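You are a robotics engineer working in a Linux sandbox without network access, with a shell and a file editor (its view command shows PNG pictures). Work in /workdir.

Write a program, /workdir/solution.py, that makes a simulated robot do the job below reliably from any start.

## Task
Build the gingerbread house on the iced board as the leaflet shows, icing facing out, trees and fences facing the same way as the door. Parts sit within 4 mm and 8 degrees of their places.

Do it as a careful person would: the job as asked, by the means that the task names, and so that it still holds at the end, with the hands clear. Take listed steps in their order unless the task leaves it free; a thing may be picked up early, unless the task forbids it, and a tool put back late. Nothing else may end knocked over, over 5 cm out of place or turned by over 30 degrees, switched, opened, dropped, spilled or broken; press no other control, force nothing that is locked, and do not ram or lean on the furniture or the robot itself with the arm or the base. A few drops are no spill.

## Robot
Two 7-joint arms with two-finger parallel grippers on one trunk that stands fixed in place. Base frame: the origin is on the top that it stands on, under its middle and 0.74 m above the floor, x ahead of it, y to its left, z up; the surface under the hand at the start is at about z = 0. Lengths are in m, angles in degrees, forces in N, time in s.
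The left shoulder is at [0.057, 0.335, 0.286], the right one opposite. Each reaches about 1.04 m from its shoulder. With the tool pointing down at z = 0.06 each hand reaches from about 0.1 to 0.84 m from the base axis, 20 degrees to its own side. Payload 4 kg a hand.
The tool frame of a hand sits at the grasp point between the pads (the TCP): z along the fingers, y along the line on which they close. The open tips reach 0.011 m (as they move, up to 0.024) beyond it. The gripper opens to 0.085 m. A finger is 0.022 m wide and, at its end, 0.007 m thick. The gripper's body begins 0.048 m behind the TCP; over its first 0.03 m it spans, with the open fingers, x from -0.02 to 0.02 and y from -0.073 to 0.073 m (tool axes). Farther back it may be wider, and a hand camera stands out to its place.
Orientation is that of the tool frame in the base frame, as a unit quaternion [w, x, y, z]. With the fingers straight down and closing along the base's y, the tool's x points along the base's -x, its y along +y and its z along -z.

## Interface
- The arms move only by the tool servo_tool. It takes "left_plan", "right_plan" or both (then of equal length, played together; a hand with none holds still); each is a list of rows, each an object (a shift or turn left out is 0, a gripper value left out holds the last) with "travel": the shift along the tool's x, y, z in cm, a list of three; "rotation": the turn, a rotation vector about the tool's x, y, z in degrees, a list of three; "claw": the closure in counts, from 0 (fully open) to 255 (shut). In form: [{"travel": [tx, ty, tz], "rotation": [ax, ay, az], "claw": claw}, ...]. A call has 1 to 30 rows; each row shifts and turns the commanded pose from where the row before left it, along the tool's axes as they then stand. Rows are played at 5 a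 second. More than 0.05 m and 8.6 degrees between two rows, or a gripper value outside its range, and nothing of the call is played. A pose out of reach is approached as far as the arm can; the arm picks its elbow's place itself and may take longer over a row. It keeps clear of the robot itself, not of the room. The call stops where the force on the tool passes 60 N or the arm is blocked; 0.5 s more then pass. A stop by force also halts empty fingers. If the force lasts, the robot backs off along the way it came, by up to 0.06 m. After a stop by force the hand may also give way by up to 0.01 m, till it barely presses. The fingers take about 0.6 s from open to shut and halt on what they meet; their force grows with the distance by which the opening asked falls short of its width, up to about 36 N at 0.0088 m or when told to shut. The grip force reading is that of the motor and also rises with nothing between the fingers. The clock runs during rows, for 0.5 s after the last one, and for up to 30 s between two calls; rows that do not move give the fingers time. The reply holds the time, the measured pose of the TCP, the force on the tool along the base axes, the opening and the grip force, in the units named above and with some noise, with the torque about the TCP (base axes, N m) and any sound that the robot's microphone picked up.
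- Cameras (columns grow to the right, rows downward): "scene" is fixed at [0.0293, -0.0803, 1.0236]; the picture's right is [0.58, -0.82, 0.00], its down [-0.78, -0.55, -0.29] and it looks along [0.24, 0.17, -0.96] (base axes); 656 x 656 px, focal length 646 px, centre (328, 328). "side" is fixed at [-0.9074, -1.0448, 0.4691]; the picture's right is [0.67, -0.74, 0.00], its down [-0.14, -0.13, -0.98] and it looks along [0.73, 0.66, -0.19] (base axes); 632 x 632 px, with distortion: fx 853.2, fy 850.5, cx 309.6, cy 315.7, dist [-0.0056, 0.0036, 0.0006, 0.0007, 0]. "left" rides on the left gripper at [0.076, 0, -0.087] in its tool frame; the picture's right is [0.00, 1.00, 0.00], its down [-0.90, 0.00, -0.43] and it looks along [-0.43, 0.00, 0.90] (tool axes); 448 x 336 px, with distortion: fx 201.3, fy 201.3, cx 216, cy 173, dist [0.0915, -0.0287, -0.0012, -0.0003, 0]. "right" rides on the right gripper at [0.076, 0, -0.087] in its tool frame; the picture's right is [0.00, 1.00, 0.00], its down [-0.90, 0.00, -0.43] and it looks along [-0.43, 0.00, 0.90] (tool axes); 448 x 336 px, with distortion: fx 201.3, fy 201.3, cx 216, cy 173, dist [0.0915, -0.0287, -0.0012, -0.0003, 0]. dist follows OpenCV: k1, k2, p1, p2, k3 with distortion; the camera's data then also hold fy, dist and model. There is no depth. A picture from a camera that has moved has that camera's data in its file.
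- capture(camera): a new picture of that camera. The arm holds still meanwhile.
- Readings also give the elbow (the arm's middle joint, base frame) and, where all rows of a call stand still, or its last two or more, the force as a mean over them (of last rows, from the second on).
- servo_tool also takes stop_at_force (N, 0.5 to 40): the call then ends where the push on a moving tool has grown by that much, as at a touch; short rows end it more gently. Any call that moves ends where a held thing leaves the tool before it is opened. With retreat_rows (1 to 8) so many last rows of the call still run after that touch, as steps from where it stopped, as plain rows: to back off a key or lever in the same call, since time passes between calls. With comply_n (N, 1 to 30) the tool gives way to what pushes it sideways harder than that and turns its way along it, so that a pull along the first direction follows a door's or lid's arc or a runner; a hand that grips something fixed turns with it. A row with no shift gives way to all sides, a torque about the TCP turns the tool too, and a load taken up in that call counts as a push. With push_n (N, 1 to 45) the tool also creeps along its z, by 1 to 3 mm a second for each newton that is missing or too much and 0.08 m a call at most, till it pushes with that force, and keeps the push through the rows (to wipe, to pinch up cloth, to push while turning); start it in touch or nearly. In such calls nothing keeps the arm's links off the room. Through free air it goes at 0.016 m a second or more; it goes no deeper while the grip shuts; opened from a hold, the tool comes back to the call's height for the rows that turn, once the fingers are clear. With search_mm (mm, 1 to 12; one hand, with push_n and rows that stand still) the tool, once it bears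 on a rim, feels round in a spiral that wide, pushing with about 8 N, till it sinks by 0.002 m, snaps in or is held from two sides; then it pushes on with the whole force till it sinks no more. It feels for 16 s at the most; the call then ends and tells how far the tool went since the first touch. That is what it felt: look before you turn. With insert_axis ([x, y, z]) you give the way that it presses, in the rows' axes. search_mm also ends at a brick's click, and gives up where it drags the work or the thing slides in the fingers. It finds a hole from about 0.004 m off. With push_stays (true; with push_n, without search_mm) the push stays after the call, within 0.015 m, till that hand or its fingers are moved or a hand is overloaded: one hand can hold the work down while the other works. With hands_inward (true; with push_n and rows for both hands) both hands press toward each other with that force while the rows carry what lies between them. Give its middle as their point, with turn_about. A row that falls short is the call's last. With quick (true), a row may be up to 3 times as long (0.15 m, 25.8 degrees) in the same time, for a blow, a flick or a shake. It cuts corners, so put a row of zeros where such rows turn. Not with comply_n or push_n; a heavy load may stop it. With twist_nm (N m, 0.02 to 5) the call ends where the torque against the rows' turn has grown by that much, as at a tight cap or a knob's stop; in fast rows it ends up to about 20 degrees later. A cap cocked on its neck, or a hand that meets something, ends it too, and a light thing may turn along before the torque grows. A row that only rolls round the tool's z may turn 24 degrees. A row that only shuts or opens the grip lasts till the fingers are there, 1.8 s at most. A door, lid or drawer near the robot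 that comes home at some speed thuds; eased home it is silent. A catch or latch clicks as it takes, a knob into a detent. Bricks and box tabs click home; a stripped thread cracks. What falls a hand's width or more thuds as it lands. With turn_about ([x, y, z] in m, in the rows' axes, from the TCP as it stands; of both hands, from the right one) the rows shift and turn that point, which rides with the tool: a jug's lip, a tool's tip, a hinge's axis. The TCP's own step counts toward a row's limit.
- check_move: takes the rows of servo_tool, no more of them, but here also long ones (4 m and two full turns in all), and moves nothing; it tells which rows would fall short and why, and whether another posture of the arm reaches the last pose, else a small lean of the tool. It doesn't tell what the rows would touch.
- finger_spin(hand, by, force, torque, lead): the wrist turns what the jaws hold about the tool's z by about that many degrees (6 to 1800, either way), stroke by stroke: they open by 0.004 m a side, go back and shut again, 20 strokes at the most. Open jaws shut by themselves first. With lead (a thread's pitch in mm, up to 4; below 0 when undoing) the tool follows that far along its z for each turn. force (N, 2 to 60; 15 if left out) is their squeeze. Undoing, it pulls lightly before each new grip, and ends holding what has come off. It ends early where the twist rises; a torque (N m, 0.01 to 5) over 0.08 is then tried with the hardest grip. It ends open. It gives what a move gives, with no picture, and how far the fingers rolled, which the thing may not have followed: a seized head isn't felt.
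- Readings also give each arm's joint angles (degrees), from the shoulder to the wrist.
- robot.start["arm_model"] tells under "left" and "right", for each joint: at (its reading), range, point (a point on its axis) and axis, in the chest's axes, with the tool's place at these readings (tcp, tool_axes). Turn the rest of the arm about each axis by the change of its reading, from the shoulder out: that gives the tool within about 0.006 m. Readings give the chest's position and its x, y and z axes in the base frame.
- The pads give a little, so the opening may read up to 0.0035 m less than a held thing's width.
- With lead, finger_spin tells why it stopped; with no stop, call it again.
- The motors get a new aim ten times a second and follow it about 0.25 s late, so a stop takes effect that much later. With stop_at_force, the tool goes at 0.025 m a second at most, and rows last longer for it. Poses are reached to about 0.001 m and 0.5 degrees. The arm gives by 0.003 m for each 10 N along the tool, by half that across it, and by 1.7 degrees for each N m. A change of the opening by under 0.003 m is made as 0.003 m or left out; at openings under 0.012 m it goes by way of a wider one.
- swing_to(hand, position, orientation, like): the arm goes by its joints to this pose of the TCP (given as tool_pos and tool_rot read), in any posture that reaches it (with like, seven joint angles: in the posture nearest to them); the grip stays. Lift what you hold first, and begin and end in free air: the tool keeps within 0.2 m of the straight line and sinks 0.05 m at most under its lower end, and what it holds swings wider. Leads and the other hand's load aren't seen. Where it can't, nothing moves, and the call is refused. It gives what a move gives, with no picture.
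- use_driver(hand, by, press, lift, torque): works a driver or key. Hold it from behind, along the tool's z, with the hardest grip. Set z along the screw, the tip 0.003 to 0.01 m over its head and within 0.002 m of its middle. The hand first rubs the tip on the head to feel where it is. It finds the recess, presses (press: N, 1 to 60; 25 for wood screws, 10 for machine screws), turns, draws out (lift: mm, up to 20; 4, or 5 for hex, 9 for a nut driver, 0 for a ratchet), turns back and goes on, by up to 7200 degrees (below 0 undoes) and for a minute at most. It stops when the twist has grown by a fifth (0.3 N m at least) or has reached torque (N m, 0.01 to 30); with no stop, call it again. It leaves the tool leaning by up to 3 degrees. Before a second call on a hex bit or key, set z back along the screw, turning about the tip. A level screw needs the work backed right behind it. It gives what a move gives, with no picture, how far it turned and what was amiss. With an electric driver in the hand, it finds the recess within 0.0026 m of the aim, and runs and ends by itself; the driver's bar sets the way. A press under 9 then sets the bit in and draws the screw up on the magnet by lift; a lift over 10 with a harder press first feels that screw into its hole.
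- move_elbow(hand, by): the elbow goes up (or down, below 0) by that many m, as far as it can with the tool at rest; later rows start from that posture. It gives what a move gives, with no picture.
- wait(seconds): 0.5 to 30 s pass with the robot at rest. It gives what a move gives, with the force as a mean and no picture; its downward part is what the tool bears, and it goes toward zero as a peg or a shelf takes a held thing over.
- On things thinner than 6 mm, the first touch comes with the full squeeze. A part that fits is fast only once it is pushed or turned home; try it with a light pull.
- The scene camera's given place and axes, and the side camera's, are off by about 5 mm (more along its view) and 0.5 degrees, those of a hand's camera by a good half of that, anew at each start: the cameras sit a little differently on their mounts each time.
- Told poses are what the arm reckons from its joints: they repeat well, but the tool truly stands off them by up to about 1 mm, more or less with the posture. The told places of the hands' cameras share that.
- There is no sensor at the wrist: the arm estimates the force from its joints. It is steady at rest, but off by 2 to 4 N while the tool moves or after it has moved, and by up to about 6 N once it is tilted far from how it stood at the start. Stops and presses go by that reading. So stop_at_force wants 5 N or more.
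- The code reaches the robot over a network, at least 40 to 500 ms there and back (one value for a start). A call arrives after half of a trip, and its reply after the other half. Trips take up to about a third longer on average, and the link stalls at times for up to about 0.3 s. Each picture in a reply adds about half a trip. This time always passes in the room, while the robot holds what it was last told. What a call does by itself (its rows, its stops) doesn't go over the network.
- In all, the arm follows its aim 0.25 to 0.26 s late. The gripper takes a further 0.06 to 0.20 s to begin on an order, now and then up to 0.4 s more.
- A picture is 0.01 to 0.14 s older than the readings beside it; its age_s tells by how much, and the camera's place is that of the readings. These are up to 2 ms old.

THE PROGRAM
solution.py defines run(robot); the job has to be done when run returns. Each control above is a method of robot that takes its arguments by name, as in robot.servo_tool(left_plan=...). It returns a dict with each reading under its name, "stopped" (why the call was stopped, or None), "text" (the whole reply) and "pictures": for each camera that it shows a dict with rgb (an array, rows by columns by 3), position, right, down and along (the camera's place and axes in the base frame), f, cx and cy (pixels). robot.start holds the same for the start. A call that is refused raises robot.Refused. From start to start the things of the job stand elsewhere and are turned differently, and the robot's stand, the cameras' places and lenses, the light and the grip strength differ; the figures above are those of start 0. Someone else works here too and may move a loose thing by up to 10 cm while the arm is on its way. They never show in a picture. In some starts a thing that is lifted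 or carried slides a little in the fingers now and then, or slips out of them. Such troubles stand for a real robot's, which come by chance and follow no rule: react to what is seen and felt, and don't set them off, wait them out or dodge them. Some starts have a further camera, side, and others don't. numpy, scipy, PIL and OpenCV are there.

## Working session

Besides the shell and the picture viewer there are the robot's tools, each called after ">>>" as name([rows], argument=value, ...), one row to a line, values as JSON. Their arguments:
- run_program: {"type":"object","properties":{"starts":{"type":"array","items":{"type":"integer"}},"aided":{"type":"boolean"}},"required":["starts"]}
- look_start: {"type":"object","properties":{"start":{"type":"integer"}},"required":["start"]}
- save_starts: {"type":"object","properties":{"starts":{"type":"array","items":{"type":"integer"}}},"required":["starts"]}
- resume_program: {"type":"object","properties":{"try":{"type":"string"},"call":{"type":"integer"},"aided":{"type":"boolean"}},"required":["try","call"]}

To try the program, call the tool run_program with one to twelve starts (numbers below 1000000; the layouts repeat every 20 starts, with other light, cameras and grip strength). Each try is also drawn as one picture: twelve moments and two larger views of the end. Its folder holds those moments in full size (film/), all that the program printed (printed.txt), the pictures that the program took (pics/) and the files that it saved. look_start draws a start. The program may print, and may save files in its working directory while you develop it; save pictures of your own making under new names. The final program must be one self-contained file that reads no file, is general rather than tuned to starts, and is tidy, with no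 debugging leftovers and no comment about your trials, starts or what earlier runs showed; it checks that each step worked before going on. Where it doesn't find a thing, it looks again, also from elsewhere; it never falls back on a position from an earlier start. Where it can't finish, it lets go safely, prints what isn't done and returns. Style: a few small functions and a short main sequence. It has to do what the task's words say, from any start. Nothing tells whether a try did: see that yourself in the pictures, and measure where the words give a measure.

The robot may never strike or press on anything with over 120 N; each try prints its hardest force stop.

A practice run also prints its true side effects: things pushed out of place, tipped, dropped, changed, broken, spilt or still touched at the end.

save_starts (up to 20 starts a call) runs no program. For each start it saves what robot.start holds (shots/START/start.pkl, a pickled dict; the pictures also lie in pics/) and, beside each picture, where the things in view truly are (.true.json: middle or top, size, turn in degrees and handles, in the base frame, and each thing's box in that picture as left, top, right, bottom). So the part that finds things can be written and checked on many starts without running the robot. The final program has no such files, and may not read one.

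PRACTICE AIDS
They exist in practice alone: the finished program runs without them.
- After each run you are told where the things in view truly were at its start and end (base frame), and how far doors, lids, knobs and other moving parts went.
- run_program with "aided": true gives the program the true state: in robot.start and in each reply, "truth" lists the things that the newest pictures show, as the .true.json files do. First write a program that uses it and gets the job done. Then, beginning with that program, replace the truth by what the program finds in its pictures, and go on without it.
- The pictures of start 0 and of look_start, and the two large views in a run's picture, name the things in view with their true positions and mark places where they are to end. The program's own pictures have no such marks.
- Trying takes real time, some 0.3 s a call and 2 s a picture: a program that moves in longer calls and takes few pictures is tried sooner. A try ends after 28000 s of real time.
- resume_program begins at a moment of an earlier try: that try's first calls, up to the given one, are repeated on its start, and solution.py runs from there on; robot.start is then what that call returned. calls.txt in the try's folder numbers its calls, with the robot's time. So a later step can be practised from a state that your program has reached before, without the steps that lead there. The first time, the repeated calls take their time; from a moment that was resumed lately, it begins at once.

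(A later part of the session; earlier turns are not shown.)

```bash
cd /workdir/dev; wc -l p*.py ../solution.py; cat build.sh; cat p3*.py
```

```text
   358 p1_geom.py
   351 p2_see.py
   448 p3_arm.py
   261 p4_site.py
   259 p5_plan.py
   362 p6_work.py
     8 pc.py
    16 pin.py
    14 plot.py
     8 pm.py
    19 ps.py
  1985 ../solution.py
  4089 total
#!/bin/bash
cd /workdir/dev
if [ "$1" = final ]; then python strip.py
else cat p1_geom.py p2_see.py p3_arm.py p4_site.py p5_plan.py p6_work.py dbg.py "$@" > ../solution.py; fi
python -c "exec(open('../solution.py').read())" && wc -l ../solution.py; python -m pyflakes ../solution.py 2>/dev/null | head


# ---------------------------------------------------------------- arms

class Trouble(Exception):
    """A step did not go as it should."""


LENS = frame(np.column_stack([[0, 1, 0], unit([-0.902, 0, -0.431]), unit([-0.431, 0, 0.902])]), (0.076, 0, -0.087))
HAND_BALLS = np.array([(0.084, 0, -0.103, 0.03), (0.06, 0, -0.12, 0.025), (-0.04, 0, -0.11, 0.028), (0, 0, -0.12, 0.046),
                       (0.055, 0.025, -0.165, 0.032), (0.055, -0.025, -0.165, 0.032)])
OPEN = 0.085


def between(A, B, count):
    """Poses along the straight line from A to B."""
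    spin = twist_of(inv(A) @ B)[3:]
    return np.array([frame(A[:3, :3] @ Rotation.from_rotvec(spin * t).as_matrix(), A[:3, 3] + t * (B - A)[:3, 3])
                     for t in np.arange(1, count + 1) / count])


def viewpoint(target, distance, heading, tilt, roll):
    """The tool pose whose camera looks at a point toward a heading, tilted from straight down."""
    sight = turn("z", heading) @ turn("y", -tilt) @ DOWN @ turn("z", 90 + roll) @ shift(z=-distance)
    return shift(*target) @ sight @ turn("x", -13) @ inv(LENS)


class Kinematics:
    def __init__(self, model, chest):
        self.at, self.limits = np.array(model["at"]), np.array(model["range"])
        self.points, self.axes = np.array(model["point"]) + chest, unit(model["axis"])
        self.tool = frame(np.array(model["tool_axes"]).T, model["tcp"] + chest)
        self.repertoire = self.low_postures(300000)

    def low_postures(self, count):
        """Of so many postures drawn at random, the easy ones that have the camera low over the table, with its poses."""
        draw = np.random.default_rng(0)
        q = draw.uniform([-70, -20, 0, 15, 0, 0, -165], [105, 85, 0, 142, 0, 0, 165], (count, 7))
        q[:, [2, 4, 5]] = draw.normal(0, [25, 45, 40], (count, 3))
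        q[:, 5] += 180 - q[:, 1] - q[:, 3]
        lenses = np.concatenate([self.chain(some)[2] for some in np.array_split(q, 30)]) @ LENS
        keep = (abs(lenses[:, 2, 3] - 0.2) < 0.12) & (self.slack(q).min(1) > 10)
        return q[keep], lenses[keep]

    def chain(self, q):
        """The joints' places and axes and the tool's pose, for rows of joint angles."""
        R, t, points, axes = np.tile(np.eye(3), (len(q), 1, 1)), np.zeros((len(q), 3)), [], []
        for point, axis, angle in zip(self.points, self.axes, np.radians(q - self.at).T[..., None, None]):
            points.append(R @ point + t)
            axes.append(R @ axis)
            K = np.cross(axis, np.eye(3)).T
            R = R @ (np.eye(3) + np.sin(angle) * K + (1 - np.cos(angle)) * (K @ K))
            t = points[-1] - R @ point
        tool = np.tile(np.eye(4), (len(q), 1, 1))
        tool[:, :3, :3], tool[:, :3, 3] = R, t
        return np.stack(points, 1), np.stack(axes, 1), tool @ self.tool

    def solve(self, goals, q, rounds=25):
        """Joint angles near q that reach the goals, and which of them do."""
        q = np.array(q, float)
        for _ in range(rounds):
            points, axes, tool = self.chain(q)
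            error = np.c_[(goals - tool)[:, :3, 3], 0.15 * np.cross(tool[:, :3, :3], goals[:, :3, :3], axis=1).sum(2)]
            J = np.concatenate([np.cross(axes, tool[:, None, :3, 3] - points), 0.3 * axes], 2)
            step = np.degrees(J @ np.linalg.solve(J.transpose(0, 2, 1) @ J + 1e-4 * np.eye(6), error[..., None]))[..., 0]
            q += step / (abs(step).max(1, keepdims=True) / 20).clip(1)
            q[:, 1::2] = q[:, 1::2].clip(*self.limits[1::2].T)
        return q, (norm(error, axis=1) < 0.5 * MM) & ((tool * goals)[:, :3, :3].sum((1, 2)) > 2)

    def slack(self, q):
        return np.minimum(q - self.limits[:, 0], self.limits[:, 1] - q)

    def strain(self, q):
        """How awkward postures are: near the joints' ends, twisted, or with a low elbow."""
        slack = self.slack(q)
        cost = (((35 - slack).clip(0) / 25) ** 2).sum(1) + 0.3 * ((q[:, [2, 4]] / 90) ** 2).sum(1)
        cost += ((0.55 - self.chain(q)[0][:, 3, 2]).clip(0) / 0.1) ** 2 + ((15 - q[:, 5]).clip(0) / 20) ** 2
        return np.where((slack > [8, 8, 8, 3, 8, 4, 10]).all(1), cost, np.inf)

    def postures(self, goals):
        """For each goal the least awkward joint angles and their strain (infinite if out of reach)."""
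        swivels = np.array([0, 25, -25, 55, -55, 90, -90])
        goals = np.repeat(goals, len(swivels), 0)
        swivel = np.resize(swivels, len(goals))
        wrist = goals[:, :3, 3] - 0.31 * goals[:, :3, 2] - self.points[1]
        q = np.tile([0.0, 25, 0, 100, 0, 60, 0], (len(goals), 1))
        q[:, 0] = np.degrees(np.arctan2(wrist[:, 1], wrist[:, 0])) * self.axes[0, 2] + 0.75 * swivel
        q[:, 2] = swivel
        _, axes, tool = self.chain(q)
        q[:, 6] = np.degrees(np.arctan2((np.cross(tool[:, :3, 0], goals[:, :3, 0]) * axes[:, 6]).sum(1),
                                        (tool[:, :3, 0] * goals[:, :3, 0]).sum(1)))
        q, reached = self.solve(goals, q)
        q = (q + 180) % 360 - 180
        strain = np.where(reached, self.strain(q), np.inf).reshape(-1, len(swivels))
        best = strain.argmin(1)
        return q[best + len(swivels) * np.arange(len(best))], strain.min(1)

    def balls(self, q):
        """Balls (x, y, z, radius) that enclose the upper arm, forearm and wrist."""
        points = self.chain(q)[0]
        parts = [np.insert(points[:, a] + t * (points[:, b] - points[:, a]), 3, radius, 1)
                 for a, b, radius, n in ((1, 3, 0.06, 9), (3, 5, 0.052, 8), (5, 6, 0.048, 6))
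                 for t in np.linspace(0, 1, n)]
        return np.stack(parts, 1)


def hand_balls(tools, gap):
    """Balls that enclose the whole hand, for each tool pose."""
    fingers = [(0, s * (gap / 2 + y), z, r) for s in (-1, 1) for y, z, r in ((0.004, 0.005, 0.02), (0.015, -0.045, 0.035))]
    balls = np.r_[HAND_BALLS, fingers]
    return np.array([np.c_[carry(T, balls[:, :3]), balls[:, 3]] for T in tools])


def load_balls(tools, load):
    """Small balls on a load (a body in the tool frame, or None), for each tool pose."""
    points = [carry(T @ load.pose, load.shape.skin[::5]) for T in tools] if load else [np.zeros((0, 3))]
    return np.insert(np.concatenate(points), 3, 0.002, 1)


def ball_gap(first, second):
    first, second = first.reshape(-1, 1, 4), second.reshape(1, -1, 4)
    return (norm(first[..., :3] - second[..., :3], axis=2) - first[..., 3] - second[..., 3]).min()


class Room:
    """Where everything is known to stand, and the grasps at which a hand met something (bumps).

    Travelling hands keep out of unseen, as loose things may be anywhere in it.
    """

    def __init__(self):
        self.post, self.loose, self.built, self.bumps = Body(POST, np.eye(4)), [], [], []
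        self.fixed, self.board, self.unseen, self.clutter = [self.post], None, None, None

    @property
    def icing(self):
        """The height under which a piece on the board can't be told from its slot."""
        return self.board.pose[2, 3] + 2 * MM

    def pieces(self, but=None):
        return [piece for piece in self.loose + self.built if piece is not but]

    def bodies(self, but=None):
        return [body for body in self.fixed + [self.board] if body] + self.pieces(but)

    @contextmanager
    def without(self, piece):
        lists = self.loose, self.built
        self.loose, self.built = [[p for p in pieces if p is not piece] for pieces in lists]
        yield
        self.loose, self.built = lists

    def build_in(self, piece, step):
        piece.step = step
        self.loose.remove(piece)
        self.built.append(piece)

    def move_board(self, pose):
        for piece in self.built:
            piece.pose = pose @ inv(self.board.pose) @ piece.pose
        self.board.pose = pose

    def bumps_near(self, grasp):
        return sum(norm((grasp - bump)[:3, 3]) < 0.015 and abs(grasp[:3, 1] @ bump[:3, 1]) > 0.9 for bump in self.bumps)

    def off_clutter(self, balls):
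        """Each ball's distance from the things that are seen but not known."""
        return self.clutter.query(balls[:, :3], distance_upper_bound=0.12)[0] - balls[:, 3] - 0.005

    def clearance(self, balls, travelling=False):
        """The least distance between these balls and anything in the room."""
        if travelling or self.clutter is None:
            return distance_from(self.bodies() + [self.unseen] * bool(self.unseen), balls)
        return min(distance_from(self.bodies(), balls), self.off_clutter(balls).min())


def distance_from(bodies, balls, table=True):
    """The least distance, up to 0.05 m, between balls and these bodies or the table."""
    least = min(0.05, (balls[:, 2] - balls[:, 3]).min() if table else 1)
    for body in bodies:
        local = carry(inv(body.pose), balls[:, :3])
        near = norm(np.maximum(body.shape.low - local, local - body.shape.high).clip(0), axis=1) - balls[:, 3] < least
        if near.any():
            least = min(least, (body.shape.distance(local[near]) - balls[near, 3]).min())
    return least


class Arm:
    def __init__(self, robot, side, room):
        self.robot, self.side, self.room = robot, side, room
        self.kin = Kinematics(robot.start["arm_model"][side], np.array(robot.start["chest position"]))
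        self.column = np.array([(*self.kin.points[0, :2], z, 0.055 + 0.015 * (z > 0.27)) for z in np.arange(0, 0.72, 0.05)])
        self.stand = self.column[:6]
        self.camera, self.other, self.load, self.source = Camera(spread(3, 0.4)), None, None, None
        self.note(robot.start)
        self.aim, self.claw = self.tool, 0

    def note(self, reply):
        w, x, y, z = reply[self.side + "_tool_rot"]
        self.tool = frame(Rotation.from_quat([x, y, z, w]).as_matrix(), reply[self.side + "_tool_pos"])
        self.q, self.gap = np.array(reply[self.side + "_joint angles"]), reply[self.side + "_finger_gap"]
        self.grip = reply[self.side + "_finger_force"]
        self.reply = reply  # DEV
        heard(self)  # DEV
        return reply["stopped"]

    @contextmanager
    def supposing(self, gap):
        actual, self.gap = self.gap, gap
        yield
        self.gap = actual

    def hand(self):
        return Body(gripper(round(self.gap / MM)), self.tool)

    def bulk(self):
        """Balls that enclose this arm, its stand and its hand as they are now."""
        return np.r_[self.stand, self.balls([self.tool], self.q[None], self.gap)[0]]

    def outline(self, tools, q, gap):
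        """Balls on the arm and the gripper at these poses, with a margin that grows away from the finger tips."""
        skin = gripper(round(gap / MM)).skin
        margins = 0.05 * (reach_of_tips(gap) - skin[:, 2])
        balls = self.balls(tools, q, gap)[:, :-4].reshape(-1, 4)
        return np.concatenate([balls + [0, 0, 0, 0.004]] + [np.c_[carry(T, skin), margins] for T in tools])

    def off_itself(self, tools, q):
        """The least distance of the hand from its own stand and upper arm at these poses."""
        pairs = zip(hand_balls(tools, self.gap), self.kin.balls(q))
        return min(ball_gap(hand, np.r_[self.stand, links[:7]]) for hand, links in pairs) - 0.005

    def balls(self, tools, q, gap):
        """Balls that enclose the arm and its hand at these poses."""
        return np.concatenate([self.kin.balls(q), hand_balls(tools, gap)], 1)

    def off_other(self, tools, q, parked=False):
        """The least distance at these poses from the other arm, as it is now or when it is parked."""
        return ball_gap(self.balls(tools, q, self.gap), self.other.column if parked else self.other.bulk())

    def clearance(self, tools, q, travelling=False, load=None):
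        """The least distance of the arm and its load from the room at these poses."""
        least = min(self.room.clearance(self.outline(tools, q, self.gap), travelling), self.off_itself(tools, q))
        return min(least, self.room.clearance(load_balls(tools, load))) if load else least

    def glide(self, *goals, step=0.04, **options):
        """Move straight through these poses as far as the arm can; tells why the move was stopped, if it was."""
        rows, last = [], self.aim
        for goal in goals:
            distance, angle = apart(last, goal)
            for pose in between(last, goal, int(max(distance / step, angle / 8)) + 1):
                d, last = twist_of(inv(last) @ pose), pose
                rows.append({"travel": (d[:3] * 100).tolist(), "rotation": np.degrees(d[3:]).tolist()})
        for i in range(0, len(rows), 30):
            reply = self.robot.servo_tool(**{self.side + "_plan": rows[i:i + 30]}, **options)
            if self.note(reply) or f"{self.side} hand out of reach" in reply["text"]:
                self.aim = self.tool
                return reply["stopped"]
        self.aim = goals[-1] if self.is_at(goals[-1], 0.01) else self.tool
        if self.aim is self.tool: say("  !! ADRIFT", show(inv(goals[-1]) @ self.tool), reply["text"])  # DEV
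        return None

    def is_at(self, pose, within=0.005):
        return apart(self.tool, pose)[0] < within

    def move(self, *goals, **options):
        stopped = self.glide(*goals, **options)
        if stopped:
            raise Trouble(f"the {self.side} arm was stopped: {stopped}")

    def settle(self, goal):
        """Bring the load's foot closely to where this tool pose has it, making up for what the arm falls short."""
        self.move(shift(*(self.aim - self.tool)[:3, 3] / 2) @ goal)
        for _ in range(3):
            short = ((goal - self.tool) @ self.load.pose)[:3, 3]
            if norm(short) > 0.3 * MM:
                self.move(shift(*0.8 * short) @ self.aim)

    def fingers(self, gap):
        claw = min(round(255 * (1 - gap / OPEN)), 255)
        if claw != self.claw:
            self.claw = claw
            self.note(self.robot.servo_tool(**{self.side + "_plan": [{"claw": claw}]}))

    def pinch(self, width):
        """Close lightly on a brittle thing.

        The fingers often stop short, so they close anew till the grip will do. About a millimetre under the width
        the grip leaps, so they go that far only as a last resort.
        """
        self.fingers(width)
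        goes = [(2 / 3, enough) for enough in np.linspace(2.4, 1.2, 10)] + [(mm, 0.8) for mm in (1, 1, 1, 1, 4 / 3, 5 / 3, 2)]
        for k, (under, enough) in enumerate(goes):
            if self.grip > 1.5 and self.gap > width + 0.55 * MM:
                break
            self.fingers(width + (5 + k % 3) * MM)
            self.fingers(width - under * MM)
            say("    pinch", under * MM, self.gap, self.grip)  # DEV
            if self.grip > enough:
                break

    def holding(self):
        """Whether the fingers press on something; a low reading is taken anew, as a light grip is near the noise."""
        for _ in range(4):
            if self.grip > 0.6:
                return True
            self.note(self.robot.wait(seconds=0.5))
        return False

    def swing(self, tools, way):
        """Go by the joints to the last of these poses, in shorter swings if the whole one is refused."""
        x, y, z, w = Rotation.from_matrix(tools[-1][:3, :3]).as_quat()
        try:
            stopped = self.note(self.robot.swing_to(hand=self.side, position=tools[-1][:3, 3].tolist(),
                                                    orientation=[w, x, y, z], like=way[-1].tolist()))
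        except self.robot.Refused:
            say("REFUSED", len(way), self.q, way[-1].round())  # DEV
            if len(way) < 2:
                raise
            half = len(way) // 2
            self.swing(tools[:half], way[:half])
            return self.swing(tools[half:], way[half:])
        self.aim = self.tool if stopped else tools[-1]
        if stopped:
            raise Trouble(f"the {self.side} arm was stopped: {stopped}")

    def look(self):
        data = self.robot.capture(camera=self.side)["pictures"][self.side]
        shot = Shot(data, self.camera, [self.hand(), self.other.hand()], np.r_[self.bulk()[:15], self.other.bulk()[:-4]])
        keep(shot, self.side)  # DEV
        return shot

    def imagine(self, tool, hands, balls=np.zeros((0, 4))):
        """What a picture from a tool pose would cover, with the grippers and these balls standing as given."""
        shot = Shot(self.robot.start["pictures"][self.side], self.camera, hands, balls)
        shot.told = tool @ LENS
        return shot

    def follow(self, q, poses):
        """The joint angles at these poses when they are reached one by one from q, or None.

        A joint that is near its end at the outset may go a little further, as the arm can spare it by moving its elbow.
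        """
        way, least = [q], np.minimum(2, self.kin.slack(q) - 6)
        for pose in poses:
            q, reached = self.kin.solve(pose[None], way[-1][None], 10)
            if not reached[0] or (self.kin.slack(q) < least).any():
                return None
            way.append(q[0])
        return np.array(way[1:])

    def lifted(self, pose, q, height, load, alone):
        """A clear pose at this height over a pose, if need be drawn toward the middle, and its joint angles; or None."""
        inward = unit([0.3 - pose[0, 3], 0.4 * self.stand[0, 1] - pose[1, 3], 0])
        least = min(0, self.off_other([pose], q[None], alone)) - 0.004
        for aside in (0, 0.04, 0.08):
            line = between(pose, shift(*(max(0, height - pose[2, 3]) * UP + aside * inward)) @ pose, 4)
            way = self.follow(q, line)
            if way is None or self.off_other(line, way, alone) < least or self.clearance(line[-1:], way[-1:], True, load) < 0.01:
                continue
            balls = np.r_[self.outline(line, way, self.gap), load_balls(line, load)]
            if distance_from(self.room.bodies(), balls) > (0.002 if aside else -0.004):
                return line[-1], way[-1]
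        return None

    def between_stops(self, first, last):
        """Tool poses and joint angles on the way by the joints from one stop to the next."""
        way = np.linspace(first[1], last[1], 3 + int(abs(last[1] - first[1]).max() / 7))
        tools = self.kin.chain(way)[2]
        tools[[0, -1]] = first[0], last[0]
        return tools, way

    def is_clear(self, stops, load, alone):
        """Whether the way by these stops has room enough, or about as much as its ends have."""
        tools, way = map(np.concatenate, zip(*map(self.between_stops, stops, stops[1:])))
        ends = tools[[0, -1]], way[[0, -1]]
        least = min(0.002, self.off_other(tools[:1], way[:1], alone) - 0.001)
        if self.off_other(tools, way, alone) < np.clip(self.off_other(*ends, alone) - 0.004, least, 0.015):
            return False
        return self.clearance(tools, way, True, load) > np.clip(self.clearance(*ends, True, load) - 0.005, 0.008, 0.02)

    def route(self, start, q_start, goal, q_goal, load=None, alone=False):
        """The stops (pose, joint angles) of a clear way between two poses: as low as may be, or else with the arm drawn in."""
        ends = []
        for height in (0, 0.17, 0.2, 0.23, 0.27, 0.32):
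            first = self.lifted(start, q_start, height, load, alone)
            last = first and self.lifted(goal, q_goal, height, load, alone)
            if last:
                ends.append((first, last))
                if self.is_clear(ends[-1], load, alone):
                    return ends[-1]
        for (first, last), share, fold in product(ends[::-2], (0.5, 0.75, 0.25, 1, 0), ((0, 104), (20, 85), (-14, 120))):
            q = first[1] + share * (last[1] - first[1])
            q[1:6] = fold[0], 0, fold[1], 0, 180 - sum(fold)
            stops = first, (self.kin.chain(q[None])[2][0], q), last
            if self.is_clear(stops, load, alone):
                return stops
        return None

    def travel(self, goal, q):
        """Take the hand and its load to a pose; tells whether there was a way."""
        stops = self.route(self.tool, self.q, goal, q, self.load)
        if stops is None:
            return False
        if apart(self.aim, stops[0][0])[0] > 0.003:
            self.move(stops[0][0], step=0.025)
        if not self.is_at(stops[0][0], 0.008):
            return False
        try:
            for tools, way in map(self.between_stops, stops, stops[1:]):
                legs = 1 + int(norm(np.diff(tools[:, :3, 3], axis=0), axis=1).sum() / 0.45)
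                for leg in np.array_split(np.arange(1, len(way)), min(legs, len(way) - 1)):
                    self.swing(tools[leg], way[leg])
        except self.robot.Refused:
            return False
        if apart(self.aim, goal)[0] > 0.001:
            self.move(goal, step=0.025)
        return self.is_at(goal)

    def go_to_any(self, goals, costs=0.0, margin=0.015):
        """Go to the handiest of these poses that is clear; tells whether there was one."""
        goals = np.array(goals)
        postures, strain = self.kin.postures(goals)
        total = strain + costs + abs(postures - self.q).max(1) / 150
        least = min(0.02, self.other.off_other([self.other.tool], self.other.q[None], True) - 0.005)
        for i in np.argsort(total)[:np.isfinite(total).sum()][:150]:
            pose, q = goals[[i]], postures[[i]]
            if self.off_other(pose, q) > least and self.clearance(pose, q) > margin and self.travel(pose[0], q[0]):
                return True
        return False

    def view(self, target, distance, heading, tilt, asides=(0, 25, -25, 60, -60, 120, -120, 180), steep=(1, 0.4)):
        """A picture of a point, from as near to this direction as the room allows, or None."""
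        options = np.array(list(product((0, 0.05), asides, steep, (0, 90, 180, 270))))
        goals = [viewpoint(target, distance + far, heading + aside, tilt * s, roll) for far, aside, s, roll in options]
        costs = 20 * options[:, 0] + (abs(options[:, 1]) / 60 + 1 - options[:, 2]) * tilt / 20
        sights = [np.linspace([*target, 0], [*(goal @ LENS)[:3, 3], 0], 16) for goal in goals]
        costs += [4 * ramp(distance_from([self.room.post], sight, False), 0.018, 0) for sight in sights]
        return self.look() if self.go_to_any(goals, costs) else None

    def park(self):
        """Go out to the side, clear of the work and of the other arm."""
        side = np.sign(self.kin.points[0, 1])
        goals = [shift(0.2, 0.6 * side, 0.26) @ turn("z", a) @ DOWN for a in range(0, 360, 45)]
        return self.is_at(goals[0], 0.02) or self.go_to_any(goals)

    def clear_the_way(self):
        """Have the other arm park, if need be after this one; tells whether it has."""
        return self.other.park() or (self.park() and self.other.park())
```

```bash
cd /workdir/dev; cat p6_work.py
```

```text
# ---------------------------------------------------------------- the work

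SEARCH = [(0, 0), (0, 0), (0, 1.1), (0, -1.1), (1, 0), (-1, 0), (1, 1.5), (-1, -1.5), (-1, 1.5), (1, -1.5)]
STICK_SEARCH = [(0.75 * k ** 0.5 * np.cos(2.4 * k), 0.4 * k ** 0.5 * np.sin(2.4 * k)) for k in range(32)]


def choose(site, step):
    """The loose piece that suits a step, after a close look at it."""
    seat = (site.room.board.pose @ step.seat)[:3, 3]
    for piece in sorted((p for p in site.room.loose if p.shape is step.part), key=lambda p: norm(p.middle - seat)):
        if not piece.shape.flat:
            site.refit(piece, site.close_view(piece.middle, 0.24, 0, 12), 0.5)
            return piece
        if site.shows_door(piece) == step.door:
            return piece
    raise Trouble(f"no {step.name} is to be found")


def reach_for(site, step, piece):
    """Bring a hand over a piece in a way that suits the step, and tell that way."""
    for plan in islice(plans(site.arms, step, piece), 20):
        say("  plan", plan.arm.side, "cost %.1f" % plan.cost, "tilt %.0f" % tilt_of(piece.pose @ inv(plan.held)), show(plan.held), plan.q_pick.round(), plan.q_entry.round())  # DEV
        plan.arm.clear_the_way()
        plan.arm.fingers(plan.gap)
        if plan.arm.travel(plan.above @ piece.pose @ inv(plan.held), plan.q_pick):
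            return plan
    raise Trouble(f"no hand can take the {piece.shape.name}")


def feel_ground(plan, piece):
    """Correct a lying slab's height by touching down beside it, as finger tips that rub on the ground shut with a jerk."""
    arm = plan.arm
    arm.fingers(plan.width + 5 * MM)
    if arm.glide(shift(z=-10 * MM) @ arm.aim, step=MM, stop_at_force=6):
        say("  FELT %.1f" % ((arm.hand().bottom - piece.bottom) / MM), "piece z %.1f" % (piece.bottom / MM), show(arm.tool))  # DEV
        piece.pose = shift(z=arm.hand().bottom - piece.bottom) @ piece.pose
    arm.move(piece.pose @ inv(plan.held))
    state(arm, "felt")  # DEV


def take(site, step, piece):
    """Pick a piece up in a way that suits the step, and tell that way."""
    plan = reach_for(site, step, piece)
    arm, above = plan.arm, plan.above
    site.refit(piece, arm.look(), [0, 1, 0, 0, 0, 1] if piece.shape.flat else 0.8)
    grasp = piece.pose @ inv(plan.held)
    if arm.glide(above @ grasp, grasp, stop_at_force=9) or not arm.is_at(grasp):
        site.room.bumps.append(grasp)
        raise Trouble(f"the fingers do not get round the {piece.shape.name}")
    state(arm, "around")  # DEV
    if piece.shape is SLAB and plan.width > 0.03 and tilt_of(piece.pose) < 5:
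        feel_ground(plan, piece)
    if piece.shape is LOLLIPOP:
        arm.fingers(plan.width - (9 if plan.width < 0.03 else 3) * MM)
    else:
        arm.pinch(plan.width)
    state(arm, "shut")  # DEV
    if not arm.holding() or abs(arm.gap - plan.width) > 2 * MM:
        raise Trouble(f"the fingers missed the {piece.shape.name}")
    arm.load, arm.source = Body(piece.shape, plan.held), (piece.pose, plan.q_pick)
    site.room.loose.remove(piece)
    arm.move(above @ arm.aim, step=0.008)
    state(arm, "lifted")  # DEV
    return plan


def let_go(arm):
    """Open the fingers a little, and for the lollipop as much more as there is room for; then draw them back."""
    piece, arm.load = Body(arm.load.shape, arm.tool @ arm.load.pose), None
    wider = [arm.gap + mm * MM for mm in (12, 10, 8) if piece.shape is LOLLIPOP]
    wider = [gap for gap in wider if distance_from(arm.room.bodies(), arm.outline([arm.tool], arm.q[None], gap)) > 0.4 * MM]
    arm.room.loose.append(piece)
    arm.fingers(max([opening(arm.gap), *wider]))
    state(arm, "open")  # DEV
    depth = reach_of_tips(arm.gap) - carry(inv(arm.tool) @ piece.pose, piece.shape.skin)[:, 2].min()
    arm.move(arm.aim @ shift(z=-min(depth + 0.012, 0.06)), step=0.002 if piece.shape is LOLLIPOP else 0.012)
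    return piece


def lay_down(arm, pose, q):
    """Set the load down at a pose away from the board; q: about the joint angles over it."""
    goal = pose @ inv(arm.load.pose)
    above = shift(z=0.04) @ goal
    if not arm.travel(above, arm.kin.solve(above[None], [q])[0][0]):
        raise Trouble(f"there is no way to lay the {arm.load.shape.name} down")
    arm.glide(shift(z=0.5 * MM) @ goal, stop_at_force=6)
    let_go(arm)


def tool_for(plan, offset):
    """The tool pose that has the load at this offset from its seat."""
    return plan.arm.room.board.pose @ plan.seat @ offset @ inv(plan.arm.load.pose)


def watch(plan):
    """Bring the other hand to where it best sees the load go in."""
    watcher = plan.arm.other
    watcher.fingers(OPEN)
    for tool, q in lookouts(plan, plan.arm.load):
        if watcher.travel(tool, q):
            say("  watch", (tool @ LENS)[:3, 3] - plan.arm.tool[:3, 3], q.round())  # DEV
            return
    say("  watch doubt 9.99")  # DEV


def check_load(site, plan):
    """Measure how the load sits in the hand; tells how high its foot's higher end is over the seat."""
    arm, load = plan.arm, plan.arm.load
    if not arm.holding():
        raise Trouble(f"the {load.shape.name} has slipped out")
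    if load.shape.flat:
        load.pose = plan.held @ motion(twist_of(inv(plan.held) @ load.pose) * [1, 0, 1, 0, 1, 0])
    pose = site.regard(arm, Body(load.shape, arm.tool @ load.pose), play_in_hand(load))
    load.pose, offset = inv(arm.tool) @ pose, inv(site.room.board.pose @ plan.seat) @ pose
    say("    at", show(offset), "F", arm.reply[arm.side + "_wrist_force"], "grip", arm.grip)  # DEV
    return carry(offset, load.shape.skin[load.shape.skin[:, 2] < MM])[:, 2].max()


def seat_load(site, plan, aside):
    """One go at bringing the load from just over its seat right down into it; tells whether it got there."""
    arm, sunk = plan.arm, plan.arm.load.shape.sunk
    poised, *dip = [tool_for(plan, aside @ T) for T in plan.way.dip]
    arm.settle(poised)
    state(arm, "poised")  # DEV
    ahead = shift(*(arm.aim - poised)[:3, 3])
    arm.glide(*[ahead @ T for T in dip], step=0.002, stop_at_force=7)
    state(arm, "in")  # DEV
    if sunk and check_load(site, plan) > sunk - 1.8 * MM:
        return False
    for _ in range(2):
        offset = inv(site.room.board.pose @ plan.seat) @ arm.tool @ arm.load.pose
        level = motion(twist_of(offset) * [0, 0, 0, 0, -arm.load.shape.flat, 0])
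        goal = tool_for(plan, shift(z=0.2 * MM - offset[2, 3]) @ offset @ level)
        arm.glide(goal @ inv(arm.tool) @ arm.aim, step=0.003, stop_at_force=7)
        state(arm, "seated")  # DEV
        if check_load(site, plan) < (2.2 if sunk else 3.2) * MM:
            return True
    return False


def lean_of(lollipop, seat):
    """How far the lollipop's ball is from where it belongs."""
    return carry(lollipop.pose, LOLLIPOP.ball) - carry(seat, LOLLIPOP.ball)


def leave(site, plan):
    """Let go of the seated load; tells how it then stands. A lollipop that tips in its hole is stood up again."""
    arm, tool = plan.arm, plan.arm.aim
    for goes_left in (3, 2, 1, 0):
        piece = let_go(arm)
        piece.pose = site.regard(arm, piece, spread(2, 3))
        seat = site.room.board.pose @ plan.seat
        if piece.shape is LOLLIPOP: say("  LEAN", carry(inv(seat) @ piece.pose, LOLLIPOP.ball) * 1000)  # DEV
        if piece.shape is not LOLLIPOP or not goes_left or not 2 * MM < norm(lean_of(piece, seat)) < 8 * MM:
            return piece
        stand_up(arm, piece, seat, tool)


def stand_up(arm, lollipop, seat, tool):
    """Right the lollipop by its ball without drawing it out of its hole; tool: the pose in which it was held upright.

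    The fingers right it along their line as they shut. Across that line the hand does, and only goes back from that pose.
    """
    across = unit(np.cross(tool[:3, 1], UP))
    lean = across * (across @ lean_of(lollipop, seat))
    back = lean * (lean @ tool[:3, 2] < 0)
    arm.move(shift(*back) @ tool, step=0.004, stop_at_force=6)
    arm.fingers(0.013)
    state(arm, "regripped")  # DEV
    arm.glide(shift(*back - lean) @ tool, step=0.002, stop_at_force=7)
    state(arm, "righted")  # DEV
    arm.room.loose.remove(lollipop)
    arm.load = Body(LOLLIPOP, inv(arm.tool) @ seat)


def put(site, plan):
    """Carry the load to its seat, watched by the other hand, and leave it there; tells how it then stands."""
    arm, part = plan.arm, plan.arm.load.shape
    if not arm.travel(tool_for(plan, plan.way.approach[0]), plan.q_entry):
        raise Trouble(f"there is no way for the {part.name}")
    state(arm, "entry")  # DEV
    watch(plan)
    check_load(site, plan)
    arm.move(*[tool_for(plan, T) for T in plan.way.approach], stop_at_force=9)
    for x, y in STICK_SEARCH if part is LOLLIPOP else SEARCH:
        check_load(site, plan)
        if seat_load(site, plan, shift(x * MM, y * MM)):
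            return leave(site, plan)
        say("  MISSED")  # DEV
        height = (inv(site.room.board.pose @ plan.seat) @ arm.tool @ arm.load.pose)[2, 3]
        arm.move(shift(z=part.sunk + 0.009 - height) @ arm.aim, tool_for(plan, plan.way.approach[-1]), step=0.006)
    raise Trouble(f"the {part.name} does not go into its place")


def sits(site, step, piece, strictly=True):
    """Whether a piece stands in the seat of a step: strictly, with a margin for errors of measurement.

    The lollipop is judged by its ball, which a lean shifts about twice as far as its middle.
    """
    seats = [site.room.board.pose @ step.seat @ turn("z", a) for a in step.turns]
    if step.part is LOLLIPOP:
        say("  PLACED lollipop", lean_of(piece, seats[0]) * 1000)  # DEV
        return norm(lean_of(piece, seats[0]) * [0.56, 0.56, 1]) < 4 * MM
    offset = min((inv(seat) @ piece.pose for seat in seats), key=lambda T: apart(np.eye(4), T)[1])
    distance, angle = norm(carry(offset, step.part.middle) - step.part.middle), apart(np.eye(4), offset)[1]
    say("  PLACED", step.name, "%.1f mm %.1f deg" % (distance / MM, angle), show(offset))  # DEV
    return distance < 3.2 * MM and angle < 6 if strictly else distance < 4 * MM and angle < 8


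def can_take(site, step, piece):
    return next(plans(site.arms, step, piece), None) is not None


def lay_aside(site, step, piece):
    """Lay a piece down where a hand can take it as the step needs it."""
    _, aside = min(islice(detours(site.arms, step, piece), 5), key=lambda found: found[0], default=(0, None))
    if not aside:
        raise Trouble(f"no hand can take the {step.part.name}")
    plan = take(site, aside, piece)
    lay_down(plan.arm, site.room.board.pose @ aside.seat, plan.q_entry)


def set_in_place(site, step, piece):
    """Bring a piece to its seat, and set it anew while it does not sit well and can be taken again."""
    for _ in range(3):
        piece = put(site, take(site, step, piece))
        if sits(site, step, piece) or not can_take(site, step, piece):
            break
    return piece


def carry_out(site, step, piece=None):
    """Do a step with this piece, or with one that suits it unless that is in its seat already."""
    if piece is None:
        piece = choose(site, step)
        if sits(site, step, piece, strictly=False):
            return site.room.build_in(piece, step)
        if not can_take(site, step, piece):
            lay_aside(site, step, piece)
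            piece = choose(site, step)
    piece = set_in_place(site, step, piece)
    if not sits(site, step, piece, strictly=False):
        raise Trouble(f"the {step.name} does not stay in its place")
    site.room.build_in(piece, step)


def clear_hands(site):
    """Put back what a hand still holds, and take both hands out of the way."""
    for arm in sorted(site.arms, key=lambda arm: arm.load is not None):
        if arm.load and arm.holding():
            arm.glide(shift(z=0.03) @ arm.aim, step=0.01)
            lay_down(arm, *arm.source)
        elif arm.load or arm.gap < 0.07:
            arm.load = None
            arm.fingers(opening(arm.gap))
            arm.glide(shift(z=0.05) @ arm.aim, step=0.012)
        arm.park()


def straighten(site, piece):
    """Set a leaning piece upright by closing the fingers loosely round it."""
    piece.pose = site.room.board.pose @ piece.step.seat
    plan = reach_for(site, piece.step, piece)
    arm, above = plan.arm, plan.arm.aim
    arm.fingers(0.04)
    site.true_up([arm.look()], site.room.pieces())
    arm.move(piece.pose @ inv(plan.held), stop_at_force=6)
    for gap in (0.02, 0.013, plan.width + 1.3 * MM, 0.03):
        arm.fingers(gap)
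        state(arm, "straighten")  # DEV
    arm.move(above)


def leans(piece):
    return piece.shape.flat and piece.shape is not WALL and np.radians(tilt_of(piece.pose)) * piece.shape.middle[2] > 2 * MM


def put_right(site, steps):
    """Look over what these steps have built: straighten what leans, and set anew what has left its place."""
    room = site.room
    for _ in range(3):
        for step in steps:
            if not any(piece.step is step for piece in room.built):
                carry_out(site, step)
        site.look_over()
        amiss = [p for p in room.built if leans(p) or not (p.shape.flat or sits(site, p.step, p))]
        amiss = [p for p in amiss if p not in site.lost and can_take(site, p.step, p)]
        if not site.lost + amiss:
            return
        say("  AMISS", [p.step.name for p in site.lost], [p.step.name for p in amiss])  # DEV
        for piece in amiss:
            if piece.shape.flat:
                straighten(site, piece)
            else:
                room.built.remove(piece)
                room.loose.append(piece)
                carry_out(site, piece.step, piece)
        for piece in site.lost:
            find_again(site, piece)


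def find_again(site, piece):
    """If a piece that is not seen in its place turns up elsewhere, bring it back."""
    room = site.room
    others = sum(other.shape is piece.shape for other in room.loose)
    room.built.remove(piece)
    site.survey(0.0)
    strays = [other for other in room.loose if other.shape is piece.shape and not overlap(other, piece)]
    if len(strays) > others:
        carry_out(site, piece.step)
    else:
        room.loose = [other for other in room.loose if not overlap(other, piece)]
        room.built.append(piece)


def attempt(site, name, action, *arguments):
    """Do something, looking round anew after each trouble; tells whether it is done."""
    for offset in (0.0, 0.03, -0.03, 0.015, -0.015, 0.045):
        try:
            if not site.surveyed:
                site.first_survey(offset)
            elif not site.up_to_date:
                clear_hands(site)
                site.survey(offset)
            site.up_to_date = True
            action(site, *arguments)
            return True
        except (Trouble, site.robot.Refused) as trouble:
            print(f"{name}: {trouble}")
            say("TROUBLE", trouble)  # DEV
            site.up_to_date = False
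    return False


def build(site, steps):
    for done, step in enumerate(steps):
        say("STEP", step.name)  # DEV
        save_state(site)  # DEV
        if step.name in ("left roof slab", "chimney"):
            attempt(site, "house", put_right, steps[:done])
        if not attempt(site, step.name, carry_out, step):
            return
        say("  TRUE", audit(site))  # DEV
    attempt(site, "house", put_right, steps)


def run(robot):
    robot = wrap(robot)  # DEV
    site, steps = Site(robot), leaflet_steps()
    begin(site, steps)  # DEV
    try:
        build(site, steps)
        clear_hands(site)
    except (Trouble, robot.Refused) as trouble:
        print(trouble)
    finally:  # DEV
        dump(site)  # DEV
    done = [p.step for p in site.room.built if p not in site.lost and sits(site, p.step, p, strictly=False)]
    undone = [step.name for step in steps if step not in done]
    print("Not done: " + ", ".join(undone) if undone else "The house is built.")
```

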